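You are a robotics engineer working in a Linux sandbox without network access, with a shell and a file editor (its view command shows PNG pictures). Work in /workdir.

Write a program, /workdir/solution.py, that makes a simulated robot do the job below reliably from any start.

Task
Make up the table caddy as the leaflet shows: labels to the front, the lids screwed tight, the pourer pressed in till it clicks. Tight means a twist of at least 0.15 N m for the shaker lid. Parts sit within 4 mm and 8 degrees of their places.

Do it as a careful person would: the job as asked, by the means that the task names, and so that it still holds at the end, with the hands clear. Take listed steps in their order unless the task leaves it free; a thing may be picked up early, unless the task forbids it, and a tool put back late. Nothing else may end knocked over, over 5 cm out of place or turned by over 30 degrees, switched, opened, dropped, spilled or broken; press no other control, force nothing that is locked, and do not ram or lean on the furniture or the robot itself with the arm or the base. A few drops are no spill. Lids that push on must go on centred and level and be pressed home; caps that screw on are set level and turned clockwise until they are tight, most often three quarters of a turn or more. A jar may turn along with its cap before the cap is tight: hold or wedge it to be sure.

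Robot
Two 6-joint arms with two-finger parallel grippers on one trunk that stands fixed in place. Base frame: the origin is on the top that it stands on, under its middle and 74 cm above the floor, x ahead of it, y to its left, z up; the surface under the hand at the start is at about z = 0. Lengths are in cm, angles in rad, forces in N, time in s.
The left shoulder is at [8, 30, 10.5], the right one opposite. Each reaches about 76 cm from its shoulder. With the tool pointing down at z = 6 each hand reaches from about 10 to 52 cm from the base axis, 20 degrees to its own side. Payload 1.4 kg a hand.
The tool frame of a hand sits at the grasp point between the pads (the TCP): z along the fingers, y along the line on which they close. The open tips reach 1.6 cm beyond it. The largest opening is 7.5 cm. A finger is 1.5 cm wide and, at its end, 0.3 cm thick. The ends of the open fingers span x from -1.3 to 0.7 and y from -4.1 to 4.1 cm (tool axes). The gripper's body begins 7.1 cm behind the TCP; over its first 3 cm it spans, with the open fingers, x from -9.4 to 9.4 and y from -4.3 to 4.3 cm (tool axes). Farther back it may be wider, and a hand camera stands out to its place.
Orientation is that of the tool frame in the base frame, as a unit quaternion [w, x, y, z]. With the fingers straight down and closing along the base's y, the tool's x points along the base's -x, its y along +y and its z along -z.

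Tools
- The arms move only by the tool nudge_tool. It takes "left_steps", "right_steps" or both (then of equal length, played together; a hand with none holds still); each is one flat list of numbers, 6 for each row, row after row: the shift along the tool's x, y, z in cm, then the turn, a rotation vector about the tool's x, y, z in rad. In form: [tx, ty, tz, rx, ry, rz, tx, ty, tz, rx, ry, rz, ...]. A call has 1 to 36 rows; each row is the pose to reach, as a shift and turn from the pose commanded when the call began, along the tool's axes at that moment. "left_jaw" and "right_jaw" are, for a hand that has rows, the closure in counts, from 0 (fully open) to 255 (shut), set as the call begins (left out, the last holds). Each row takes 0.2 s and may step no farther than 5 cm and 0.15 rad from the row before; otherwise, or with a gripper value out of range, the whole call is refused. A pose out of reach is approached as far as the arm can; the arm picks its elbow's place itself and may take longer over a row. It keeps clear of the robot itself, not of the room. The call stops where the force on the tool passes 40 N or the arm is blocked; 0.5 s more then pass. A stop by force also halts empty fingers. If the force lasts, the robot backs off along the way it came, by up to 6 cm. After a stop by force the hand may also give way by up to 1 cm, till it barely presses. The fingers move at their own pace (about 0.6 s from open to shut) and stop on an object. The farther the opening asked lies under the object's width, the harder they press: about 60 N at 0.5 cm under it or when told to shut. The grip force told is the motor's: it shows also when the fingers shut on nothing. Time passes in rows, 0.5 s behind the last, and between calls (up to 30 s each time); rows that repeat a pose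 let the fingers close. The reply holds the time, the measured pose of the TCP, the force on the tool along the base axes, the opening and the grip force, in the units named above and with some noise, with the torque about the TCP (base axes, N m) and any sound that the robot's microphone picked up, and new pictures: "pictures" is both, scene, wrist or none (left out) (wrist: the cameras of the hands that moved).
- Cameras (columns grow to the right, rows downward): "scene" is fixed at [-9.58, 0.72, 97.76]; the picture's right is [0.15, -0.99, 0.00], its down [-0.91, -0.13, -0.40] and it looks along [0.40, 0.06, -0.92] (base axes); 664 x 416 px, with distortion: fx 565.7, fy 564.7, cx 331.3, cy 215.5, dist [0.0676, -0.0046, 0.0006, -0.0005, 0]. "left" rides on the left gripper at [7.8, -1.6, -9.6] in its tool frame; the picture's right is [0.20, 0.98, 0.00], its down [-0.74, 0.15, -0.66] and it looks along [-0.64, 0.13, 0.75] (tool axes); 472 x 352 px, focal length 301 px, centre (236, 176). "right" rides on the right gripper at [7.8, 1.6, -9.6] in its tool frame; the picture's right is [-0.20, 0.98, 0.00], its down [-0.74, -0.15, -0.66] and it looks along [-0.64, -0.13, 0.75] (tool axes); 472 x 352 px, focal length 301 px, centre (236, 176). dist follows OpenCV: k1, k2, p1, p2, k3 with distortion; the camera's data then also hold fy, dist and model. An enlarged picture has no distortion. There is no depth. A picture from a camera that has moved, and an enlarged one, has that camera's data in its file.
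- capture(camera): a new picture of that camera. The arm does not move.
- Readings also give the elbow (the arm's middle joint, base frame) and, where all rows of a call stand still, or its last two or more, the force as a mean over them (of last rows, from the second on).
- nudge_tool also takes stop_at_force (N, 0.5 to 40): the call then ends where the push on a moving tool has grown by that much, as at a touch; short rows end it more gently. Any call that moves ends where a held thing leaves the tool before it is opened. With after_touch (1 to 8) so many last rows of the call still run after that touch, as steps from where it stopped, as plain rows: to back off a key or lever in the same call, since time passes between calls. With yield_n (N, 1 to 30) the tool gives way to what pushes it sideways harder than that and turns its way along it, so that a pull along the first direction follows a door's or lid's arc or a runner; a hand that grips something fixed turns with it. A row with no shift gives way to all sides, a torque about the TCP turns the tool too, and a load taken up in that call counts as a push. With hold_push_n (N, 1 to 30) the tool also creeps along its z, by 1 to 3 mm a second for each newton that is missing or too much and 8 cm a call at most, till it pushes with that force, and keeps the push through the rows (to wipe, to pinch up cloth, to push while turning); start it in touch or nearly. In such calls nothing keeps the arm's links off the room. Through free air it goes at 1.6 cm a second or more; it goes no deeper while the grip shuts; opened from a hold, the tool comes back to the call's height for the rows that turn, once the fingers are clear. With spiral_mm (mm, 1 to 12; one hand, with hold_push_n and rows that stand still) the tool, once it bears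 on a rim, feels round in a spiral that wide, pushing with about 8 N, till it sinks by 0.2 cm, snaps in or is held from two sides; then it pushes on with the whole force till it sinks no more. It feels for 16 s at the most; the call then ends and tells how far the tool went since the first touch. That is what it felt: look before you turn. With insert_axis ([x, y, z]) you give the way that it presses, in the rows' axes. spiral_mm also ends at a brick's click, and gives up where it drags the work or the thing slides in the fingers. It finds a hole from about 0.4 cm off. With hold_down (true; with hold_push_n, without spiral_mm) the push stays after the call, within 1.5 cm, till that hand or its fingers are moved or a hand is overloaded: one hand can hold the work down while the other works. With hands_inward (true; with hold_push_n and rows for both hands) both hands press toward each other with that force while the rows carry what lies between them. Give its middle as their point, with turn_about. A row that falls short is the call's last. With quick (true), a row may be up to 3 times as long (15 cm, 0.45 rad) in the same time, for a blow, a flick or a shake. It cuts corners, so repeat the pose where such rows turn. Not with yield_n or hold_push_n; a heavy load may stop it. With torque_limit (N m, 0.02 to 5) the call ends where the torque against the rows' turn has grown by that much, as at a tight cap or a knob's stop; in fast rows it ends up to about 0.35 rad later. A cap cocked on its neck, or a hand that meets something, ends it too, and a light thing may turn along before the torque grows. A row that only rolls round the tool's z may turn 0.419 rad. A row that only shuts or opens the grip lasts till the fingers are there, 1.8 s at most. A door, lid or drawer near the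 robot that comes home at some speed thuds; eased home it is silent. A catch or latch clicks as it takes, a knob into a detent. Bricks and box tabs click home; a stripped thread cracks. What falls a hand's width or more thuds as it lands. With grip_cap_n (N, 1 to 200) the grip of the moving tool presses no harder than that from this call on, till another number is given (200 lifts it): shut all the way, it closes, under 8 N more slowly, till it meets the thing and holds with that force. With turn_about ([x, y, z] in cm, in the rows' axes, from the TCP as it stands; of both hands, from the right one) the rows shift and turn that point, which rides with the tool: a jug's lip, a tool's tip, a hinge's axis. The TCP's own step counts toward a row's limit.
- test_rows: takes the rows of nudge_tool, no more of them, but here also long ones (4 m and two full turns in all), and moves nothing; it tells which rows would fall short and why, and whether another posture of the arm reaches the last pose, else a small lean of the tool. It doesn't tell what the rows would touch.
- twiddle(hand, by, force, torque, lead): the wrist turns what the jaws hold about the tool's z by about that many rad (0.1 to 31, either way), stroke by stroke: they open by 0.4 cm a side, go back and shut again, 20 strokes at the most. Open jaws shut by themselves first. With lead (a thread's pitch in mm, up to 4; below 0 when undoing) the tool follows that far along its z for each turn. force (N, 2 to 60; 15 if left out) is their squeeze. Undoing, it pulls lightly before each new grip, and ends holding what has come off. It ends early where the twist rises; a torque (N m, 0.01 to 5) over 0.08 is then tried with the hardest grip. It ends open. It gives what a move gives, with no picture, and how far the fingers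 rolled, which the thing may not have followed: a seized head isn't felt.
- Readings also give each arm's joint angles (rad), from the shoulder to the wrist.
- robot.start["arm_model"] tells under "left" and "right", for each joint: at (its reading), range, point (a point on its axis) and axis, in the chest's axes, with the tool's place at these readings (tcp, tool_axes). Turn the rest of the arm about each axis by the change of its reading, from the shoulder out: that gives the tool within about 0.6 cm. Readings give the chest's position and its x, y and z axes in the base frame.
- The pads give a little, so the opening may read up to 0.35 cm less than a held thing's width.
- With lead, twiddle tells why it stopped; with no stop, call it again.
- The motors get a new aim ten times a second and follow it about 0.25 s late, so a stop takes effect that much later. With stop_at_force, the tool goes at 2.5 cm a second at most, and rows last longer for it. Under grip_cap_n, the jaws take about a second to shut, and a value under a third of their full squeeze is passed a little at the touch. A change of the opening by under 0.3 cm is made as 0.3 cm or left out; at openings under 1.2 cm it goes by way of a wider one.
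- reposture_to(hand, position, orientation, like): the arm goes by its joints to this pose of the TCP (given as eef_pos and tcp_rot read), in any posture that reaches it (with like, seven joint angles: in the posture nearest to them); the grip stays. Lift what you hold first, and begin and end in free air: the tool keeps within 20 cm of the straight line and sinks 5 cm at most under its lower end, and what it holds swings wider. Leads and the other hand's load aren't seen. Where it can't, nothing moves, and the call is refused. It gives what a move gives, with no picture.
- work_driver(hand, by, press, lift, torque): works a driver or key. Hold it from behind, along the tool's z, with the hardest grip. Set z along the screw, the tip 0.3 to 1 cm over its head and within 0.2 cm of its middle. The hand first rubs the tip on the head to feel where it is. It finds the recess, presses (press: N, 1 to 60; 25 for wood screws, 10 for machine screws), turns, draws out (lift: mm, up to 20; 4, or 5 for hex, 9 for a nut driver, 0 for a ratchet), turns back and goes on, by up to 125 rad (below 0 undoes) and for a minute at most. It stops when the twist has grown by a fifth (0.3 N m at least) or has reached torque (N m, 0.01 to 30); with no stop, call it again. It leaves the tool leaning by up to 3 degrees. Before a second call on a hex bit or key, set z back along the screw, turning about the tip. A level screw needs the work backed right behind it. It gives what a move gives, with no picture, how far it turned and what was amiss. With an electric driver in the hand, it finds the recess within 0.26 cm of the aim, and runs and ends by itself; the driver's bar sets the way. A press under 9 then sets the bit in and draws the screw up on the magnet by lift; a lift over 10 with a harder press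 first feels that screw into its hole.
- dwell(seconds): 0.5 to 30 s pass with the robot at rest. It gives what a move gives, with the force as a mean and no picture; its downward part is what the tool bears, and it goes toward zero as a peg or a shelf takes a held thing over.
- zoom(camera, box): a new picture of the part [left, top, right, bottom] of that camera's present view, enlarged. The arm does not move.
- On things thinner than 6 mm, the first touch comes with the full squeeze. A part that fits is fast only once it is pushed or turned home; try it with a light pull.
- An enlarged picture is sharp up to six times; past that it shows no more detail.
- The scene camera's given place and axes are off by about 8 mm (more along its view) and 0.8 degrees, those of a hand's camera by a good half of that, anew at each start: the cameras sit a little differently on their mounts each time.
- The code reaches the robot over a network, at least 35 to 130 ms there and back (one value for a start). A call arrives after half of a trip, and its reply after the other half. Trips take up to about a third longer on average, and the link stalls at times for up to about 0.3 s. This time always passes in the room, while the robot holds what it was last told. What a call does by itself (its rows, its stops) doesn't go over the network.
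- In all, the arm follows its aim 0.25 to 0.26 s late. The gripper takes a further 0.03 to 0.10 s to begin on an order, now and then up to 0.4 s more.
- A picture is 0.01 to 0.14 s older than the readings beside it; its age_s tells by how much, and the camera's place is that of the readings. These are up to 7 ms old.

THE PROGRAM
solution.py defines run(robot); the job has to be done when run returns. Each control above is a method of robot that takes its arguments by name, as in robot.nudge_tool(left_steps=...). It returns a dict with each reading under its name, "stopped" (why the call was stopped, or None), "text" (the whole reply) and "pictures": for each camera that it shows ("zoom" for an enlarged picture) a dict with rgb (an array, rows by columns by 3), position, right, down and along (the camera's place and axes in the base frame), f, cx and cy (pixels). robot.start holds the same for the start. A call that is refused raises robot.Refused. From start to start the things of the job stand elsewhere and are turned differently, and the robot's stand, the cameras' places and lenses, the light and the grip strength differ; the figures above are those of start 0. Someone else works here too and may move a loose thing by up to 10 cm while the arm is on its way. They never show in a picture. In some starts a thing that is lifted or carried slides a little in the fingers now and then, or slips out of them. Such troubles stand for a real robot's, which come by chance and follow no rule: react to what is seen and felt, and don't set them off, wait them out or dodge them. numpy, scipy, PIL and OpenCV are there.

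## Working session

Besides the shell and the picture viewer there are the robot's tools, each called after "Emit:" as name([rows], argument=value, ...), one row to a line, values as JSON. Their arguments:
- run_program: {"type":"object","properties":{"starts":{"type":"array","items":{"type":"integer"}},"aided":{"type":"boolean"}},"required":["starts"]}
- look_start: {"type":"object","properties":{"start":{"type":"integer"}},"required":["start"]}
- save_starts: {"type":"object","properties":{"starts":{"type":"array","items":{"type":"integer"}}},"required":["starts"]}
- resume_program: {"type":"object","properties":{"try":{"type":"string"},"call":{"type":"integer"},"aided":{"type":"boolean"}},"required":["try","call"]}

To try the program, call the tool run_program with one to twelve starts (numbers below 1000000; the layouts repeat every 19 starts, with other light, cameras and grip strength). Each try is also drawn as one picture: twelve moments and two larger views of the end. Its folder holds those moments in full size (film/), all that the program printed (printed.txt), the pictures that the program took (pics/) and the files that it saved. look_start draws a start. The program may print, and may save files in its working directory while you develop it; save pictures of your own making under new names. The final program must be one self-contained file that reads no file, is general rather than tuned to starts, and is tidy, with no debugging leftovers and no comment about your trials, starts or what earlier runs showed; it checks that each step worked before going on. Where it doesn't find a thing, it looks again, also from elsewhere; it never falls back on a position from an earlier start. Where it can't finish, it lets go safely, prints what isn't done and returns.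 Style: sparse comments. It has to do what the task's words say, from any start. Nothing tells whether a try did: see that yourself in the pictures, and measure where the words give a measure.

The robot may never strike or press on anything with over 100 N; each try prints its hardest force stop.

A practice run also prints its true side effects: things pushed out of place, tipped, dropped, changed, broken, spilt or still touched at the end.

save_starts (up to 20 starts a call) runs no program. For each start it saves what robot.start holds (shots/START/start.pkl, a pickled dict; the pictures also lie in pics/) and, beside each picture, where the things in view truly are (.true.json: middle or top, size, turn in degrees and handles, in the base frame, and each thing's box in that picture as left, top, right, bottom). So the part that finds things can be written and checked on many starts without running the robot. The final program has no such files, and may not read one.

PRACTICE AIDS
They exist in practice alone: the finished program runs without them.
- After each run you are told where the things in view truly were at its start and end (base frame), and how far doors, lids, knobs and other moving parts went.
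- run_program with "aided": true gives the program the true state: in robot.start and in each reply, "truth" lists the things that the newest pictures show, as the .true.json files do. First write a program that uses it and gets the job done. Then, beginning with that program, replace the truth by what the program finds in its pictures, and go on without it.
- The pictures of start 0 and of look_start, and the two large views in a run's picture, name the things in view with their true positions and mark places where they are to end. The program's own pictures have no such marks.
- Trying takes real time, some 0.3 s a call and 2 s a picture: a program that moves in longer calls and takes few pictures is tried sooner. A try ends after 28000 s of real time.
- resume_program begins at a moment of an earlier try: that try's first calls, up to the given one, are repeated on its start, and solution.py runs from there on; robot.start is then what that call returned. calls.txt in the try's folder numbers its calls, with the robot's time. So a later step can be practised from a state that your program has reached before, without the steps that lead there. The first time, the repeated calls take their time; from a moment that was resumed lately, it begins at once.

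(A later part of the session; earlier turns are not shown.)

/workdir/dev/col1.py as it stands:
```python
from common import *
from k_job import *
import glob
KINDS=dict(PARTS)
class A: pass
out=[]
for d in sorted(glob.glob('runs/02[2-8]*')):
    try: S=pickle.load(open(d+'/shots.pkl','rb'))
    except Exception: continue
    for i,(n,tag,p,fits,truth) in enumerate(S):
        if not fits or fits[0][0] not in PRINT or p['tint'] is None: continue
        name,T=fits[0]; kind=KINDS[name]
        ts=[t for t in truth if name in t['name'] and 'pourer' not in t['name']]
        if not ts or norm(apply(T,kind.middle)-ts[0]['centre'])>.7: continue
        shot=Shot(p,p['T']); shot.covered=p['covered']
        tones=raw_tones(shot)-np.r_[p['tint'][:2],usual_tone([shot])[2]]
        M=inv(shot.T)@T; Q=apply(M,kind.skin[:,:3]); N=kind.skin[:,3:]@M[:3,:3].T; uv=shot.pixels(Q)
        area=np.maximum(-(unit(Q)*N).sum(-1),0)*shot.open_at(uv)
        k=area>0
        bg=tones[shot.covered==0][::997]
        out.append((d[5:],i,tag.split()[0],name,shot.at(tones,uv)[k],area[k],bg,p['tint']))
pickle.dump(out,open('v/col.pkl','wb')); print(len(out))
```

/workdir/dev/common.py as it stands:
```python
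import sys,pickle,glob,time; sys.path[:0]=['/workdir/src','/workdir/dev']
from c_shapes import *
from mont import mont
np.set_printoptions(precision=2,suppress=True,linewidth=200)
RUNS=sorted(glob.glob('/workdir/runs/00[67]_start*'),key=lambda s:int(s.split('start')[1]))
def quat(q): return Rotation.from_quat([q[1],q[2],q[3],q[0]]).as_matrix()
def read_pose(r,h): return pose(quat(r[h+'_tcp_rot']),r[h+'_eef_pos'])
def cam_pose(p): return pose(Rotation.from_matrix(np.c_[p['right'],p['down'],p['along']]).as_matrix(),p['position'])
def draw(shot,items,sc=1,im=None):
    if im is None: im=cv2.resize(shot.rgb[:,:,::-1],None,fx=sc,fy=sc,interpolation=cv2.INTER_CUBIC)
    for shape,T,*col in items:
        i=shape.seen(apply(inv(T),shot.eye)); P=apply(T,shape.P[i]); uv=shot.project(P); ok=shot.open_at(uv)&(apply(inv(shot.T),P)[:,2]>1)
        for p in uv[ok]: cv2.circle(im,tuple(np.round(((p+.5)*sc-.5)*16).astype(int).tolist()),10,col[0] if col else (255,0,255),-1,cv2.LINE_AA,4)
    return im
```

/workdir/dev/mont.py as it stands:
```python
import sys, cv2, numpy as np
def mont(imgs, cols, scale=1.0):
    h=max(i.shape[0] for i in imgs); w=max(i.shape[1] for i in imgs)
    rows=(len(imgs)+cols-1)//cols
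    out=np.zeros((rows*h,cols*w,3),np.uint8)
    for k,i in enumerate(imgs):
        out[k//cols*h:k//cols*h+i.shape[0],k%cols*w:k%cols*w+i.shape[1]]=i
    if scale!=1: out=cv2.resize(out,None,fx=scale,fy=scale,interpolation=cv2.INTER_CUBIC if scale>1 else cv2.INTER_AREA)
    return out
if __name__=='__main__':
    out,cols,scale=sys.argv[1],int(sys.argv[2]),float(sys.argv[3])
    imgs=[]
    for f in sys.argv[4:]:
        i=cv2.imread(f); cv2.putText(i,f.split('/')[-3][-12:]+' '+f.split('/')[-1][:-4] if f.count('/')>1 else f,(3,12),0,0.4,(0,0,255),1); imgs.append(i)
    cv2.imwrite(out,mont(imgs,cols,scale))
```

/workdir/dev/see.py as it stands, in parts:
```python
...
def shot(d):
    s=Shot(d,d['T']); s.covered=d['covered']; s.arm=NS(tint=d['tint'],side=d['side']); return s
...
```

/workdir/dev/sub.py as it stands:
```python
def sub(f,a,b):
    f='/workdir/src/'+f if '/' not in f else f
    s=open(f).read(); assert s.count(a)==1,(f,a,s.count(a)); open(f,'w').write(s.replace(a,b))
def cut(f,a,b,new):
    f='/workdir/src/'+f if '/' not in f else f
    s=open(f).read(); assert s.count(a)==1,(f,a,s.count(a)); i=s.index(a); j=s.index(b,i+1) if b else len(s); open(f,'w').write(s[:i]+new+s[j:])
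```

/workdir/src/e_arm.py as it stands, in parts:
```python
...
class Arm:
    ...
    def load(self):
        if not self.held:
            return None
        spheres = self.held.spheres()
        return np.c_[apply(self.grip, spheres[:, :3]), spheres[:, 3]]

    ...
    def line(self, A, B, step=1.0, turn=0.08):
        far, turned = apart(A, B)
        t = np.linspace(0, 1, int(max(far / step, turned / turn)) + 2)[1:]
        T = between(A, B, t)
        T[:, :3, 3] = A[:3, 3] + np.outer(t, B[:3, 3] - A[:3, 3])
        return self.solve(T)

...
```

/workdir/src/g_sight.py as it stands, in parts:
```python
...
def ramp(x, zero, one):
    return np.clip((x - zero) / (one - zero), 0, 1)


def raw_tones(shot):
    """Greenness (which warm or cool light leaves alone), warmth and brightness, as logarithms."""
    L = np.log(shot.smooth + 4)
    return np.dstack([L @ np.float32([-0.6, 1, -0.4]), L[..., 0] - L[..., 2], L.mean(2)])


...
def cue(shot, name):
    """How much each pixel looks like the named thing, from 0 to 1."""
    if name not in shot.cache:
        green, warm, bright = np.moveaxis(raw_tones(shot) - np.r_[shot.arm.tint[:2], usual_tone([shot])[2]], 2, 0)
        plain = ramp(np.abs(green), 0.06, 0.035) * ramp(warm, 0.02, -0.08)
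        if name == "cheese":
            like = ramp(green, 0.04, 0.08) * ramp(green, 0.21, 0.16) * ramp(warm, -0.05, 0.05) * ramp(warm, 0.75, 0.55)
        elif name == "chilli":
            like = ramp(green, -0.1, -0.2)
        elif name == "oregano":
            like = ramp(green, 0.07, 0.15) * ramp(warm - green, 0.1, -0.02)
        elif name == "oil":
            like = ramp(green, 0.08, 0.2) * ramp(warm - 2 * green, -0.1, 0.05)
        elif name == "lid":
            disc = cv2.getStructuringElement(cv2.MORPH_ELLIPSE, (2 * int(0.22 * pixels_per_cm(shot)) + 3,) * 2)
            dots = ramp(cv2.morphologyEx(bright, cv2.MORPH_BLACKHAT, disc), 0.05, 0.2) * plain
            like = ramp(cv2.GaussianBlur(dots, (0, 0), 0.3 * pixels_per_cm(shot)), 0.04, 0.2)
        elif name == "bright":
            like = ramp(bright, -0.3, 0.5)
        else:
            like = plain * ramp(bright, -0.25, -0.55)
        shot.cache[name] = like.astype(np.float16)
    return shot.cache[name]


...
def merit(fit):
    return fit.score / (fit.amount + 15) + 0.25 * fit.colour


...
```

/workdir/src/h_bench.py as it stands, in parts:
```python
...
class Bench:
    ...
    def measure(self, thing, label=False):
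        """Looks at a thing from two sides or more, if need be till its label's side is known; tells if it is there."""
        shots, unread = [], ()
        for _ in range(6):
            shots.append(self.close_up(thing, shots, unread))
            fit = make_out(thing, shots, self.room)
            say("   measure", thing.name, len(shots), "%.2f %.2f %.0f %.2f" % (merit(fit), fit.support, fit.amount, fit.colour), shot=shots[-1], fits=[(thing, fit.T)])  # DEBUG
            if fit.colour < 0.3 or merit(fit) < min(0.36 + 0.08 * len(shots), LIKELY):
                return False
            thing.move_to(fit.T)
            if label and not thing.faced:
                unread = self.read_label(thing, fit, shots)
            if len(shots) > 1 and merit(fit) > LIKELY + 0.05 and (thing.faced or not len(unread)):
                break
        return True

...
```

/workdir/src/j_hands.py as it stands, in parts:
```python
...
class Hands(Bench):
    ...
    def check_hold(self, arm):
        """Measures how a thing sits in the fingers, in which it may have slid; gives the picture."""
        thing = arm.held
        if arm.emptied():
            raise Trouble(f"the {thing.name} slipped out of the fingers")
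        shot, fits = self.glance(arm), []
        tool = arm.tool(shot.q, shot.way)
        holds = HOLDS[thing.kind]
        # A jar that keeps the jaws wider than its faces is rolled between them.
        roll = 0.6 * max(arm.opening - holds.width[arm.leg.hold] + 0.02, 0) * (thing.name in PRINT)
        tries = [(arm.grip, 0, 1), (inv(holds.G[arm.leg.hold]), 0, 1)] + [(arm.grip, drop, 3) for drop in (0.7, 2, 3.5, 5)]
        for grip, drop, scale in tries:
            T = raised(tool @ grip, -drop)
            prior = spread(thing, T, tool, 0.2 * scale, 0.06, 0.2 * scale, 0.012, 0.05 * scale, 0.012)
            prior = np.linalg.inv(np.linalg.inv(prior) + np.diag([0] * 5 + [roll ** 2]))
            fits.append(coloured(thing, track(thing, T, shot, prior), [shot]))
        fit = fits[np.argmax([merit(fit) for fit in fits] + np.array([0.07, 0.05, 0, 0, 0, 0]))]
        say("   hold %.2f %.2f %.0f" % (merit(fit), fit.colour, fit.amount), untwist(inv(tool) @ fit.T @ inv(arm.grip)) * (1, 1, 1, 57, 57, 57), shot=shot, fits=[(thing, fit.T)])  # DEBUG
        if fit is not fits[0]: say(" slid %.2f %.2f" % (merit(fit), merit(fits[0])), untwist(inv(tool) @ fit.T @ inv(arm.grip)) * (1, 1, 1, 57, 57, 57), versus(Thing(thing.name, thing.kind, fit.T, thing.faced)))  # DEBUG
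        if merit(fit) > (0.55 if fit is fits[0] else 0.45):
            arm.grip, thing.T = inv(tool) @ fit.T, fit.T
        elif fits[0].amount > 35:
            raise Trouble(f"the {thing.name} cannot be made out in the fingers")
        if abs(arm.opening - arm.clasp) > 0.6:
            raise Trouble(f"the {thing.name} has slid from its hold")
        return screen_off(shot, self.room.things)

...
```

View /workdir/v/a.png

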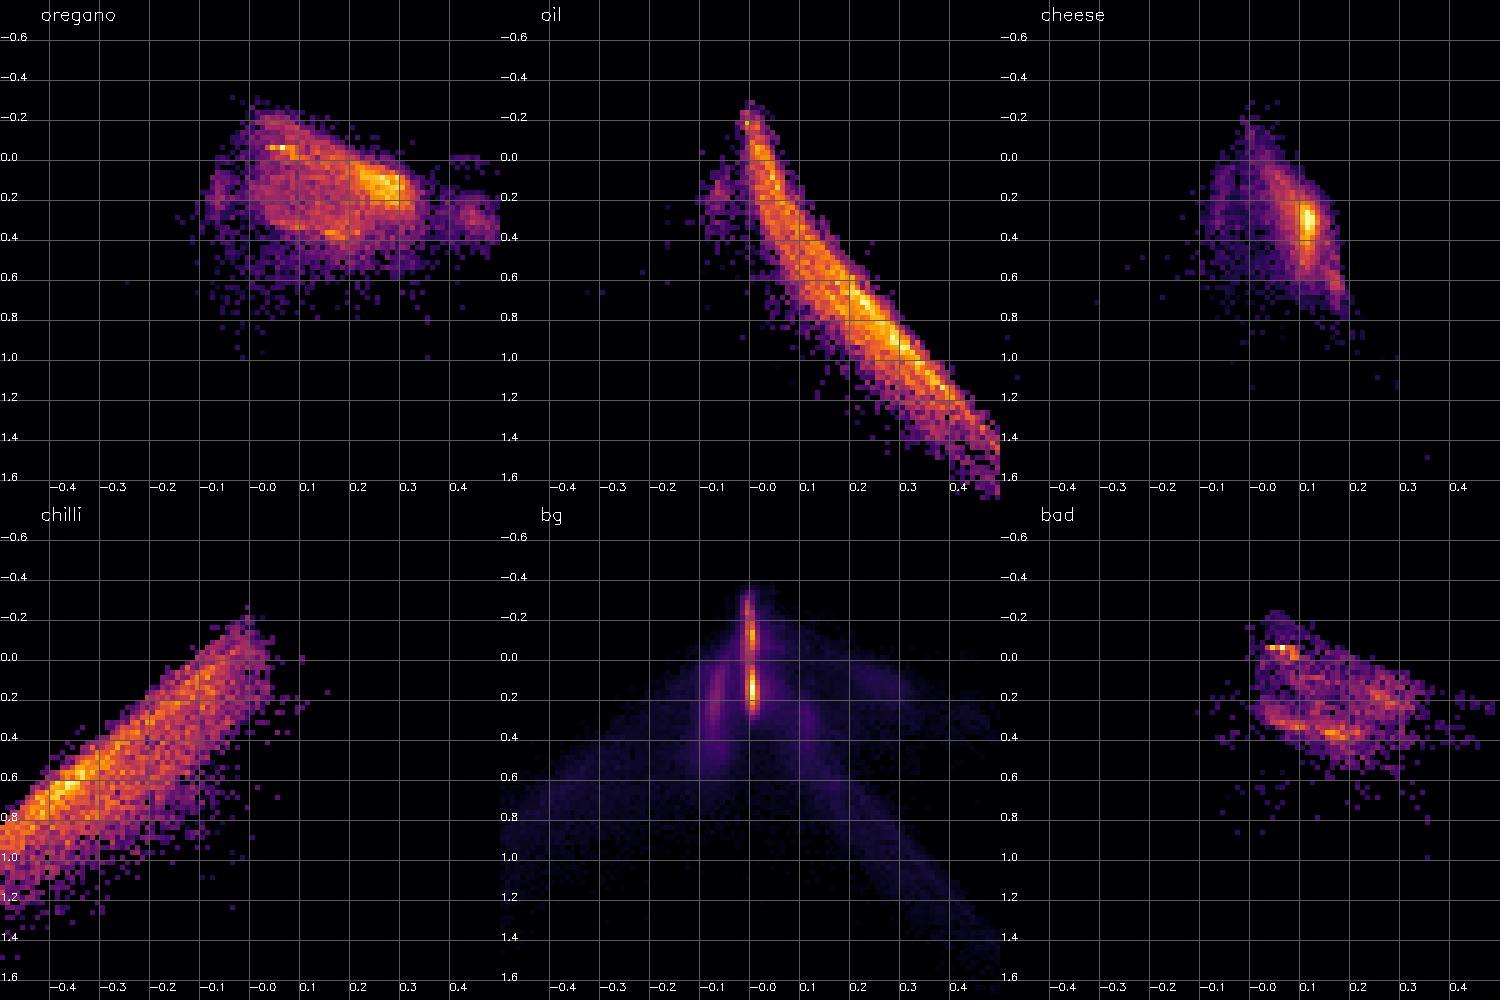

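```bash
cd /workdir; export OMP_NUM_THREADS=1; sed -i 's/out.append((d\[5:\],i,tag.split()\[0\],name,shot.at(tones,uv)\[k\],area\[k\],bg,p\[.tint.\]))/out.append((d[5:],i,tag.split()[0],name,shot.at(tones,uv)[k],area[k],bg,p["tint"],usual_tone([shot])))/' dev/col1.py; python dev/col1.py; cat > dev/col2.py <<'EOF'
from common import *
out=pickle.load(open('v/col.pkl','rb'))
ims=[]
for rel in (0,1):
  for name in ('oregano','oil','cheese','bg'):
    f=lambda o:np.r_[0,0,(o[8][2]-o[7][2])*rel]
    if name=='bg': X=np.concatenate([o[6]+f(o) for o in out]); W=np.ones(len(X))
    else: X=np.concatenate([o[4]+f(o) for o in out if o[3]==name]); W=np.concatenate([o[5] for o in out if o[3]==name])
    H=np.histogram2d(X[:,2],X[:,0],(100,60),((-1.5,1),(-.1,.5)),weights=W)[0]
    im=cv2.applyColorMap(np.uint8(255*(H/H.max())**.4),cv2.COLORMAP_INFERNO); im=cv2.resize(im,(360,500),interpolation=cv2.INTER_NEAREST)
    for g in np.arange(0,.5,.1): x=int((g+.1)*600); cv2.line(im,(x,0),(x,500),(90,90,90)); cv2.putText(im,'%.1f'%g,(x,490),0,.35,(255,255,255))
    for w in np.arange(-1.4,1,.2): y=int((w+1.5)*200); cv2.line(im,(0,y),(500,y),(90,90,90)); cv2.putText(im,'%.1f'%w,(0,y),0,.35,(255,255,255))
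    cv2.putText(im,name,(40,20),0,.6,(255,255,255)); ims.append(im)
cv2.imwrite('v/a.png',np.vstack([np.hstack(ims[:4]),np.hstack(ims[4:])]))
print(sorted({(o[0],tuple(o[7].round(2).tolist())) for o in out}))
EOF
python dev/col2.py
```

```text
968
[('022_start20', (0.0, 0.30000001192092896, 4.869999885559082)), ('022_start20', (0.009999999776482582, 0.2199999988079071, 4.96999979019165)), ('022_start21', (0.009999999776482582, 0.20000000298023224, 4.929999828338623)), ('022_start21', (0.019999999552965164, 0.12999999523162842, 4.909999847412109)), ('023_start20', (0.0, 0.30000001192092896, 4.869999885559082)), ('023_start20', (0.009999999776482582, 0.2199999988079071, 4.989999771118164)), ('023_start22', (0.0, 0.27000001072883606, 4.960000038146973)), ('023_start22', (0.009999999776482582, 0.2199999988079071, 4.989999771118164)), ('023_start24', (-0.029999999329447746, 0.3100000023841858, 4.960000038146973)), ('023_start24', (0.009999999776482582, 0.17000000178813934, 4.909999847412109)), ('023_start26', (0.0, 0.27000001072883606, 4.940000057220459)), ('023_start26', (0.019999999552965164, 0.30000001192092896, 4.909999847412109)), ('024_start21', (0.009999999776482582, 0.20000000298023224, 4.929999828338623)), ('024_start21', (0.019999999552965164, 0.12999999523162842, 4.920000076293945)), ('024_start24', (-0.029999999329447746, 0.30000001192092896, 4.96999979019165)), ('024_start24', (0.009999999776482582, 0.18000000715255737, 4.949999809265137)), ('024_start30', (-0.009999999776482582, 0.12999999523162842, 5.050000190734863)), ('024_start30', (0.019999999552965164, 0.07999999821186066, 5.0)), ('024_start31', (-0.009999999776482582, 0.10999999940395355, 5.050000190734863)), ('024_start31', (0.0, 0.25999999046325684, 4.940000057220459)), ('027_start25', (0.009999999776482582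, 0.1599999964237213, 4.820000171661377)), ('027_start25', (0.009999999776482582, 0.23000000417232513, 4.869999885559082)), ('027_start27', (-0.029999999329447746, 0.07999999821186066, 5.059999942779541)), ('027_start27', (-0.029999999329447746, 0.11999999731779099, 5.059999942779541)), ('027_start29', (-0.029999999329447746, 0.38999998569488525, 4.78000020980835)), ('027_start29', (-0.009999999776482582, 0.20999999344348907, 4.559999942779541)), ('027_start32', (0.009999999776482582, 0.20999999344348907, 4.960000038146973)), ('027_start32', (0.009999999776482582, 0.30000001192092896, 4.849999904632568)), ('027_start34', (0.009999999776482582, 0.20999999344348907, 4.940000057220459)), ('027_start34', (0.009999999776482582, 0.3100000023841858, 4.940000057220459)), ('028_start28', (-0.019999999552965164, 0.25999999046325684, 4.829999923706055)), ('028_start28', (-0.019999999552965164, 0.27000001072883606, 4.869999885559082)), ('028_start33', (-0.0, 0.05999999865889549, 4.769999980926514)), ('028_start33', (0.009999999776482582, 0.09000000357627869, 4.940000057220459)), ('028_start35', (-0.009999999776482582, 0.18000000715255737, 4.929999828338623)), ('028_start35', (-0.0, 0.28999999165534973, 4.760000228881836)), ('028_start36', (-0.019999999552965164, 0.20000000298023224, 4.980000019073486)), ('028_start36', (-0.009999999776482582, 0.10999999940395355, 4.869999885559082))]
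```

View /workdir/v/a.png

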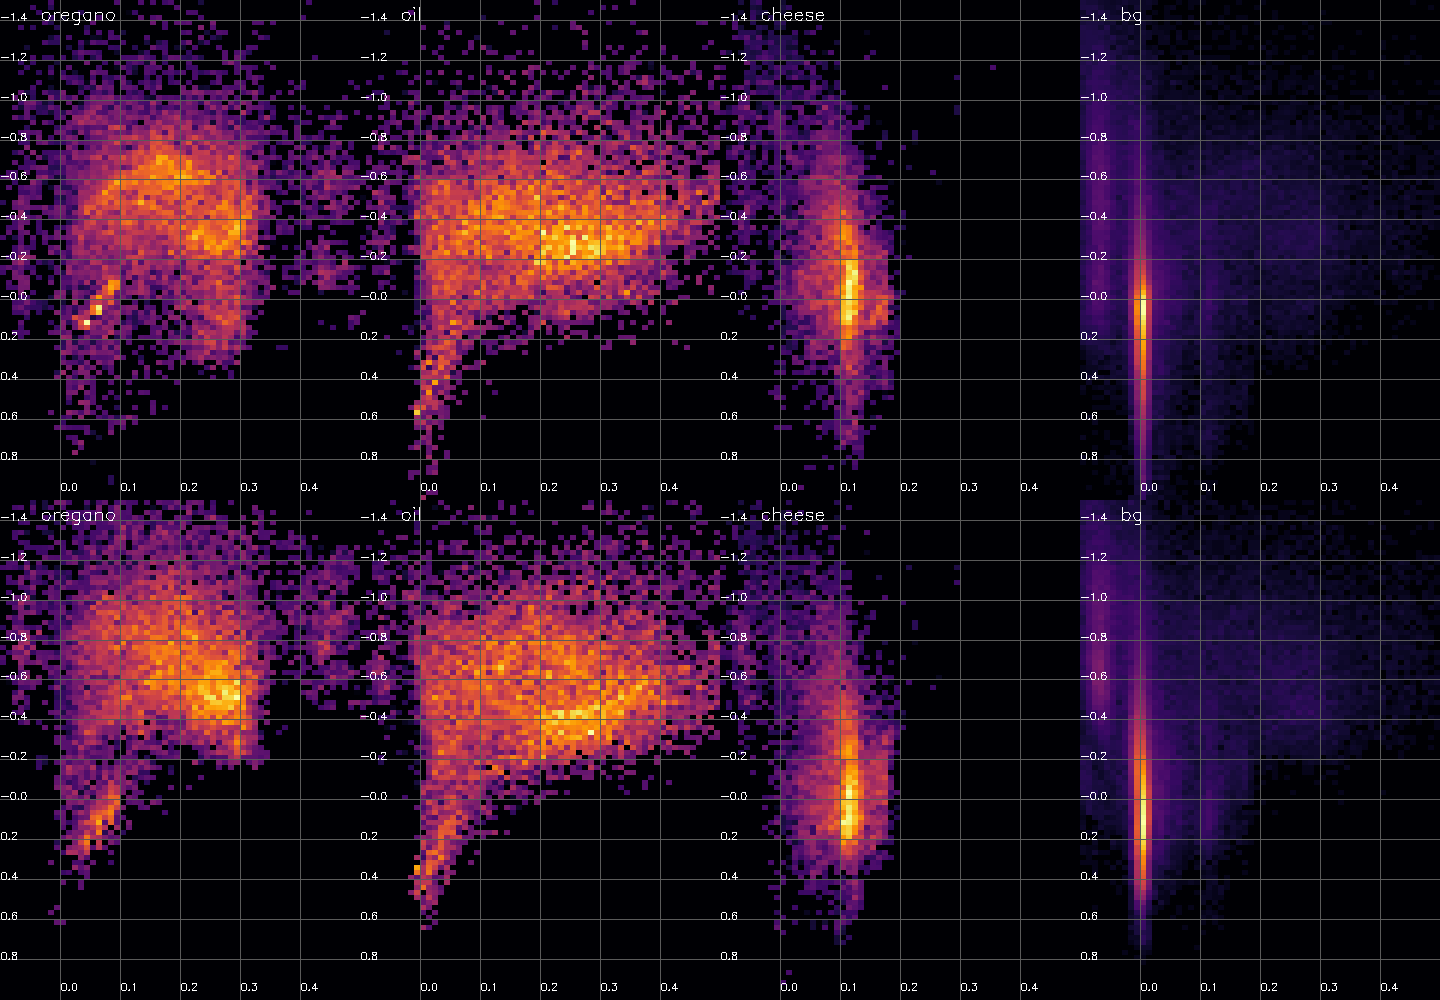

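```bash
cd /workdir; export OMP_NUM_THREADS=1; cat > dev/col3.py <<'EOF'
from common import *
from g_sight import ramp
out=pickle.load(open('v/col.pkl','rb'))
old=dict(cheese=lambda g,w,b:ramp(g,.04,.08)*ramp(g,.21,.16)*ramp(w,-.05,.05)*ramp(w,.75,.55),chilli=lambda g,w,b:ramp(g,-.1,-.2),
 oregano=lambda g,w,b:ramp(g,.07,.15)*ramp(w-g,.1,-.02),oil=lambda g,w,b:ramp(g,.08,.2)*ramp(w-2*g,-.1,.05))
new=dict(cheese=lambda g,w,b:ramp(g,.035,.07)*ramp(g,.22,.17)*ramp(w-g,-.05,.05)*ramp(w,.85,.65)*ramp(b,-.9,-.3),chilli=lambda g,w,b:ramp(g,-.085,-.16),
 oregano=lambda g,w,b:ramp(g,.035,.09)*np.maximum(ramp(w-g,.08,-.02),ramp(w-g,.35,.25)*ramp(b,-.3,-.55)),oil=lambda g,w,b:ramp(g,.04,.14)*ramp(w-2*g,-.05,.1)*ramp(b-g,0,-.3))
for C in(old,new):
    for cue,f in C.items():
        line=cue.ljust(8)
        for name in C:
            s=[(f(*(o[4]+np.r_[0,0,o[8][2]-o[7][2]]).T)*o[5]).sum()/(o[5].sum()+1) for o in out if o[3]==name and o[5].sum()>10]
            line+=' | %s %s'%(name[:3],np.percentile(s,[1,5,50] if name==cue else [50,95,99]).round(2))
        X=np.concatenate([o[6]+np.r_[0,0,o[8][2]-o[7][2]] for o in out if o[3]!=cue and o[2]=='measure'])
        print(line,'bg %.3f'%f(*X.T).mean())
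EOF
python dev/col3.py
```

```text
cheese   | che [0.43 0.51 0.76] | chi [0.   0.01 0.03] | ore [0.21 0.51 0.63] | oil [0.19 0.39 0.46] bg 0.039
chilli   | che [0.   0.   0.03] | chi [0.48 0.57 0.75] | ore [0. 0. 0.] | oil [0.   0.   0.01] bg 0.019
oregano  | che [0.   0.04 0.09] | chi [0.   0.   0.01] | ore [0.09 0.16 0.56] | oil [0.   0.   0.01] bg 0.006
oil      | che [0.22 0.31 0.35] | chi [0. 0. 0.] | ore [0.03 0.23 0.45] | oil [0.21 0.38 0.68] bg 0.022
cheese   | che [0.31 0.43 0.73] | chi [0.   0.01 0.02] | ore [0.02 0.24 0.3 ] | oil [0.13 0.34 0.43] bg 0.025
chilli   | che [0.   0.01 0.04] | chi [0.53 0.64 0.8 ] | ore [0.   0.   0.01] | oil [0.   0.   0.01] bg 0.023
oregano  | che [0.05 0.24 0.34] | chi [0.   0.01 0.03] | ore [0.52 0.59 0.81] | oil [0.01 0.14 0.2 ] bg 0.015
oil      | che [0.27 0.5  0.63] | chi [0.   0.   0.01] | ore [0.03 0.25 0.37] | oil [0.34 0.53 0.77] bg 0.029
```

```bash
cd /workdir; export OMP_NUM_THREADS=1; python - <<'EOF'
s=open('dev/col3.py').read()
i=s.index('new=dict'); j=s.index('for C in')
s=s[:i]+'''new=dict(cheese=lambda g,w,b:ramp(g,.03,.06)*ramp(g,.22,.17)*ramp(w-g,-.05,.03)*ramp(w,.85,.65)*ramp(b,-1,-.4),chilli=lambda g,w,b:ramp(g,-.09,-.17),
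 oregano=lambda g,w,b:ramp(g,.04,.1)*np.maximum(ramp(w-g,.06,-.02),ramp(w-g,.32,.22)*ramp(b,-.35,-.6)),oil=lambda g,w,b:ramp(g,.05,.15)*ramp(w-2*g,0,.15)*ramp(b,0.1,-.25))
'''+s[j:].replace('(old,new)','(new,)')
open('dev/col3.py','w').write(s)
EOF
python dev/col3.py; ls dev; cat dev/common.py | head -40
```

```text
cheese   | che [0.37 0.49 0.79] | chi [0.   0.02 0.02] | ore [0.04 0.33 0.39] | oil [0.19 0.4  0.48] bg 0.033
chilli   | che [0.   0.01 0.03] | chi [0.51 0.62 0.79] | ore [0.   0.   0.01] | oil [0.   0.   0.01] bg 0.021
oregano  | che [0.02 0.17 0.25] | chi [0.   0.01 0.03] | ore [0.48 0.52 0.78] | oil [0.01 0.09 0.14] bg 0.011
oil      | che [0.17 0.43 0.5 ] | chi [0. 0. 0.] | ore [0.01 0.15 0.27] | oil [0.31 0.49 0.74] bg 0.022
build.py
c1.py
c10.py
c2.py
c3.py
c4.py
c5.py
c6.py
c7.py
c8.py
c9.py
calls.py
col1.py
col2.py
col3.py
common.py
data.py
exp1_body.py
exp2.py
exp2_body.py
fake.py
flip.py
gather.py
h1.py
h2.py
h3.py
harness.py
inject.py
joints.py
jumps.py
kin.py
kin2.py
kp.py
lag.py
lag2.py
lay.py
loud0.py
loud1.py
ls.py
m1.py
m2.py
m3.py
m4.py
m5.py
m6.py
m7.py
mont.py
moved.py
ms.py
off.py
ov.py
p1.py
p10.py
p2.py
p3.py
p4.py
p5.py
p6.py
p7.py
p8.py
p9.py
pl.py
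rep.py
see.py
show.py
sub.py
t1.py
t2.py
t3.py
t4.py
t5.py
t6.py
t7.py
tr.py
trk.py
x1.py
x2.py
x3.py
x4.py
x5.py
x6.py
xlib.py
import sys,pickle,glob,time; sys.path[:0]=['/workdir/src','/workdir/dev']
from c_shapes import *
from mont import mont
np.set_printoptions(precision=2,suppress=True,linewidth=200)
RUNS=sorted(glob.glob('/workdir/runs/00[67]_start*'),key=lambda s:int(s.split('start')[1]))
def quat(q): return Rotation.from_quat([q[1],q[2],q[3],q[0]]).as_matrix()
def read_pose(r,h): return pose(quat(r[h+'_tcp_rot']),r[h+'_eef_pos'])
def cam_pose(p): return pose(Rotation.from_matrix(np.c_[p['right'],p['down'],p['along']]).as_matrix(),p['position'])
def draw(shot,items,sc=1,im=None):
    if im is None: im=cv2.resize(shot.rgb[:,:,::-1],None,fx=sc,fy=sc,interpolation=cv2.INTER_CUBIC)
    for shape,T,*col in items:
        i=shape.seen(apply(inv(T),shot.eye)); P=apply(T,shape.P[i]); uv=shot.project(P); ok=shot.open_at(uv)&(apply(inv(shot.T),P)[:,2]>1)
        for p in uv[ok]: cv2.circle(im,tuple(np.round(((p+.5)*sc-.5)*16).astype(int).tolist()),10,col[0] if col else (255,0,255),-1,cv2.LINE_AA,4)
    return im
```

```bash
cd /workdir; cat > /tmp/e.py <<'EOF'
import sys; sys.path.insert(0,'dev')
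from sub import *
cut('g_sight.py','        green, warm, bright = np.moveaxis','        elif name == "lid":','''        green, warm, light = np.moveaxis(raw_tones(shot) - shot.arm.tint, 2, 0)
        bright = light - np.median(light[shot.covered == 0][::7])
        plain = ramp(np.abs(green), 0.06, 0.035) * ramp(warm, 0.02, -0.08)
        if name == "cheese":
            like = ramp(green, 0.03, 0.06) * ramp(green, 0.22, 0.17) * ramp(light, -1, -0.4)
            like *= ramp(warm - green, -0.05, 0.03) * ramp(warm, 0.85, 0.65)
        elif name == "chilli":
            like = ramp(green, -0.09, -0.17)
        elif name == "oregano":
            mirroring = ramp(warm - green, 0.32, 0.22) * ramp(light, -0.35, -0.6)
            like = ramp(green, 0.04, 0.1) * np.maximum(ramp(warm - green, 0.06, -0.02), mirroring)
        elif name == "oil":
            like = ramp(green, 0.05, 0.15) * ramp(warm - 2 * green, 0, 0.15) * ramp(light, 0.1, -0.25)
''')
sub('j_hands.py','if merit(fit) > (0.55 if fit is fits[0] else 0.45):','if merit(fit) > 0.47:')
sub('h_bench.py','fit.colour < 0.3 or','fit.colour < 0.22 or')
EOF
python /tmp/e.py; head -30 dev/p8.py dev/p10.py | cut -c1-220; grep -n -B6 -A22 "snap trouble" runs/028_start35/lines.txt | awk '/lid/' | cut -c1-190 | head -20; echo; awk '/snap 7/{f=1} f' runs/028_start36/lines.txt | cut -c1-190 | grep -v "press\|lower" | head -70
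```

```text
==> dev/p8.py <==
from see import *
ims=[]
for run,name,idx in (('012_start13','oregano',(0,1,2)),('012_start12','cheese',(0,1,2)),('012_start7','oil',(0,1,2))):
    D,room,shots=see(run); th=room[name]; ss=[shot(d) for n,d in D['close'] if n==name]
    print(run,name,len(ss),[t for t in D['truth'] if t['name'].endswith(FULL[name])])
    for i in idx:
        if i<len(ss): ims.append(cv2.resize(ss[i].rgb[:,:,::-1],None,fx=1.3,fy=1.3,interpolation=cv2.INTER_CUBIC))
cv2.imwrite('v/a.png',mont(ims,3,1))

==> dev/p10.py <==
from fake import *
from data import load
ims=[]
for run in ('007_start5','006_start13','007_start17'):
    th,S=load('/workdir/runs/'+run); t=[t for t in th if t['name']=='oil pourer'][0]
    ss=[s for s in S if 'pourer' in s.tag]
    for s in ss: s.arm=NS(tint=usual_tone([x for x in S if x.h==s.h and x.tag=='survey']))
    p=Thing('pourer',POURER,np.eye(4)); room=Room(); room.add(Thing('board',BOARD,shift(np.array(t['centre'])*(1,1,0))))
    f=examine(p,np.array(t['centre']),ss,room)[0]
    for d in ((1,0,0),(-1,0,0),(0,1,0),(0,-1,0)): f=max(f,examine(p,np.array(t['centre'])+1.5*np.array(d),ss,room)[0],key=merit)
    print(run,merit(f),f.T[:3,2],f.T[:3,3],t['centre'],t['yaw'])
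    ims+=[draw(s,[(POURER.shape,f.T)]) for s in [s for s in ss if not s.tag.startswith('zoom')][:2]]
cv2.imwrite('v/a.png',mont(ims,2,1))
215-430    measure lid 1 0.84 0.78 74 0.77 #67 lid d[0.05 0.01 0.  ] t0/0 y0
216-432    measure lid 2 0.94 0.79 147 0.87 #68 lid d[ 0.08 -0.04  0.  ] t0/0 y0
217-432  leg lid d[ 0.08 -0.04  0.  ] t0/0 y0 left tilt 0 w4.4 cost 4.0 final
218-436    pregrasp 0.21 0.07 74 [ 0.39 -0.03 -0.03] #69 BAD lid d[ 0.47 -0.07 -0.03] t0/0 y0
222-444    measure lid 1 0.39 0.33 76 0.46 #71 BAD lid d[-1.41 -1.41  0.  ] t0/0 y0
223-452    seek lid 0.89 0.71 214 0.92 [ 28. -15.   1.]
224-454    measure lid 1 0.87 0.80 73 0.79 #72 lid d[0.04 0.04 0.  ] t0/0 y0
225-456    measure lid 2 0.94 0.80 147 0.88 #73 lid d[0.05 0.02 0.  ] t0/0 y0
226-456  leg lid d[0.05 0.02 0.  ] t0/0 y0 left tilt -15 w4.4 cost 4.6 final
227-460    pregrasp 0.69 0.48 71 [ 0.02  0.13 -0.25] #74 lid d[ 0.08  0.15 -0.25] t0/0 y0
229-470    hold 0.65 0.38 52 [-0.18 -0.04 -0.14  0.32  0.03 -0.08] #75 lid d[ 0.16  0.05 -0.27] t1/0 y0
230-472    hold 0.67 0.25 50 [ 0.    0.01  0.   -0.01  0.7   0.01] #76 lid d[ 0.1   0.04 -0.35] t1/0 y0

snap 7 call 487 MB 835
490    measure pourer 1 0.79 0.69 135 0.71 #69 pourer d[-0.09  0.29  0.03] t90/90 y0
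492    measure pourer 2 0.84 0.68 248 0.77 #70 pourer d[-0.03  0.08  0.03] t90/90 y0
492  leg pourer d[-0.03  0.08  0.03] t90/90 y0 right tilt 60 w0.7 cost 21.0 [22.4  -0.12  1.23]
495    pregrasp 0.79 0.61 111 [ 0.14  0.07 -0.21] #71 pourer d[ 0.11  0.15 -0.16] t90/90 y0
500    shut F [0.5, 1.6, 1.4] Mz -0.02 op 0.57 err [-0.    0.01 -0.07] 0.1
502    hold 0.40 0.04 14 [-0.05 -0.   -0.04  0.08 -1.13  0.14] #72 pourer d[ 0.06  0.1  -0.14] t90/90 y0
504    hold 0.39 0.01 14 [-0.06  0.   -0.04  0.06 -0.97  0.1 ] #73 pourer d[ 0.11  0.2  -0.13] t91/89 y0
504    poise F [0.4, -0.4, -0.6] Mz -0.01 op 0.57 err [-0.07 -0.4  -0.1 ] 1.0
509    hold 0.41 0.01 14 [-0.06  0.01 -0.03  0.08 -1.08  0.14] #74 pourer d[ 0.1   0.22 -0.08] t91/89 y0
509    poise F [0.9, -0.4, -0.5] Mz 0.01 op 0.57 err [-0.11  0.01  0.16] 0.3
519    measure pourer 1 0.74 0.70 135 0.47 #75 pourer d[0.1  0.05 0.03] t90/90 y0
521    measure pourer 2 0.75 0.69 240 0.41 #76 pourer d[0.09 0.07 0.03] t90/90 y0
521  leg pourer d[0.09 0.07 0.03] t90/90 y0 left tilt -90 w2.5 cost 4.4 final
525    pregrasp 0.77 0.49 121 [-0.06 -0.04  0.  ] #77 pourer d[-0.02  0.01  0.02] t90/90 y0
531    shut F [0.7, 0.2, 1.0] Mz -0.02 op 2.32 err [-0.05 -0.   -0.08] 0.3
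533    hold 0.72 0.52 72 [ 0.1  -0.03 -0.05  0.01  0.42  0.3 ] #78 pourer d[ 0.11  0.09 -0.04] t91/90 y0
535    hold 0.68 0.35 71 [-0.01 -0.01  0.01  0.    0.44  0.49] #79 BAD pourer d[ 0.12  0.21 -0.43] t1/1 y0
535    spot 0.29 33 [ 0.08  0.07 -0.06] #80 oil d[-0.04  0.28 -0.06] t0/0 y0 faced
535    poise F [-0.4, 0.4, 0.8] Mz 0.04 op 2.32 err [-0.23 -0.24  0.22] 0.8
540    hold 0.69 0.32 72 [ 0.01  0.01 -0.01  0.   -0.04  0.17] #81 BAD pourer d[ 0.12  0.23 -0.41] t0/1 y0
540    spot 0.30 34 [ 0.06  0.08 -0.04] #82 oil d[-0.05  0.31 -0.04] t0/0 y0 faced
540    poise F [0.4, 1.2, 0.3] Mz 0.02 op 2.32 err [ 0.01 -0.01 -0.1 ] 0.2
542    over F [1.1, -1.6, 0.5] Mz -0.02 op 2.32 err [-0.01 -0.02 -0.04] 0.2
571   ! stopped in row 2 (left hand): the arm was blocked; the commanded pose is now the measured one
593  lag [-0.09  0.02 -0.05  0.03  0.09  0.03] 1.0062475742323171 0.04986143469274622
596    gauge 0.71 #83 pourer d[ 0.31 -0.   -0.06] t1/0 y0
598    gauge 0.75 #84 pourer d[ 0.28  0.02 -0.09] t1/0 y0
598  plugged pourer d[ 0.28  0.02 -0.09] t1/0 y0 oil d[-0.13  0.2   0.  ] t0/0 y-0 faced [ 0.01 -0.   11.11]
598   plug:2048 < persist:2123
snap trouble599 call 598 MB 835
602   caddy at 0.79 290 [-0.1   0.13  0.03] #85 caddy d[-0.11  0.23 -0.2 ] t0/0 y0
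605    pregrasp 0.84 0.55 130 [ 0.16 -0.11 -0.09] #86 BAD pourer d[ 0.38  0.06 -0.18] t2/0 y0
613    shut F [-0.1, -0.2, -0.6] Mz 0.01 op 2.35 err [0.07 0.02 0.15] 0.2
622   ! heard: snap
627    gauge 0.71 #87 pourer d[ 0.29 -0.06 -0.04] t1/0 y0
629    gauge 0.75 #88 pourer d[ 0.25  0.02 -0.11] t1/0 y0
629  plugged pourer d[ 0.25  0.02 -0.11] t1/0 y0 oil d[-0.2   0.33  0.  ] t0/0 y0 faced [ 0.    0.01 11.  ]
snap 8 call 629 MB 838
631    measure sign 1 0.87 0.86 81 0.56 #89 sign d[ 0.19  0.27 -0.02] t0/0 y0 faced
633    measure sign 2 1.00 0.88 153 0.80 #90 sign d[ 0.16  0.18 -0.02] t0/0 y0 faced
633  leg sign d[ 0.16  0.18 -0.02] t0/0 y0 faced right tilt -30 w5.6 cost 5.1 final
636    pregrasp 0.96 0.74 77 [-0.2  -0.06 -0.09] #91 sign d[ 0.01  0.13 -0.11] t0/0 y0 faced
644    shut F [-0.9, -0.7, -0.5] Mz -0.01 op 5.5 err [0.03 0.02 0.18] 0.3
646    hold 0.90 0.70 57 [ 0.08  0.03  0.19  0.21  1.13 -0.13] #92 sign d[ 0.07  0.18 -0.18] t2/1 y0 faced
648    hold 0.88 0.61 57 [-0.01  0.01  0.01  0.09  0.26  0.07] #93 sign d[ 0.12  0.15 -0.32] t1/1 y-0 faced
648    caddy 0.89 15 [ 0.06 -0.    0.01  0.01  0.   -0.07] #94 caddy d[-0.06  0.24 -0.21] t0/0 y0
648    poise F [-2.7, -2.4, -1.7] Mz 0.03 op 5.5 err [-0.1  -0.13 -0.12] 0.9
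651    caddy 0.75 228 [ 0.06 -0.24  0.21  0.04 -0.02 -0.25] #95 caddy d[-0.06 -0.01 -0.01] t0/0 y-0
651    side 0.1 0.59 102 [-0.03  0.02  0.06] F [-2.7, -2.4, -1.7] Mz 0.03 op 5.5 #96 sign d[-0.02  0.16 -0.26] t0/1 y0 faced
657    over F [0.0, -0.3, 0.0] Mz -0.01 op 5.5 err [-0.01 -0.05  0.24] 0.4
672    caddy 0.69 233 [ 0.08 -0.27  0.2   0.    0.   -0.29] #97 caddy d[-0.03 -0.03 -0.02] t0/0 y-0
672    side -1.4 0.47 78 [ 0.07 -0.    0.07] F [2.2, 2.2, 2.4] Mz 0.01 op 5.5 #98 sign d[-0.04  0.06 -0.13] t1/1 y-0 faced
677    caddy 0.70 228 [ 0.09 -0.27  0.19  0.04  0.04 -0.25] #99 caddy d[-0.03 -0.04 -0.03] t0/0 y-0
677    side -0.5 0.50 78 [0.06 0.   0.06] F [0.4, 1.7, 1.5] Mz 0.0 op 5.5 #100 sign d[-0.04  0.12 -0.16] t0/0 y0 faced
681    caddy 0.70 227 [ 0.1  -0.26  0.2   0.05  0.05 -0.27] #101 caddy d[-0.02 -0.02 -0.03] t0/0 y-0
681    side -0.2 0.50 78 [ 0.02  0.01 -0.  ] F [1.2, 0.7, 1.4] Mz 0.02 op 5.5 #102 sign d[-0.03  0.15 -0.21] t0/1 y0 faced
687    gauge 0.79 #103 sign d[ 0.23 -0.07 -0.24] t1/2 y-1 faced
689    gauge 0.93 #104 sign d[ 0.13  0.07 -0.21] t1/2 y-0 faced
689   colour_scores:1187 < coloured:1217 < fuse:1253 < gauge:1933 < post:2062
snap trouble690 call 689 MB 846
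694   caddy at 0.73 371 [ 0.08 -0.18  0.11] #105 caddy d[-0.03  0.07 -0.11] t0/0 y-0
696    gauge 0.79 #106 sign d[ 0.22 -0.04 -0.2 ] t0/2 y-0 faced
698    gauge 0.93 #107 sign d[ 0.14  0.08 -0.19] t1/2 y-0 faced
698   colour_scores:1187 < coloured:1217 < fuse:1253 < gauge:1933 < post:2062
snap trouble699 call 698 MB 848
703   caddy at 0.80 289 [ 0.12 -0.01  0.03] #108 caddy d[ 0.09  0.04 -0.2 ] t0/0 y-0
705    gauge 0.79 #109 sign d[ 0.23 -0.08 -0.2 ] t0/2 y-0 faced
707    gauge 0.94 #110 sign d[ 0.18 -0.01 -0.18] t1/2 y-0 faced
707   colour_scores:1187 < coloured:1217 < fuse:1253 < gauge:1933 < post:2062
```

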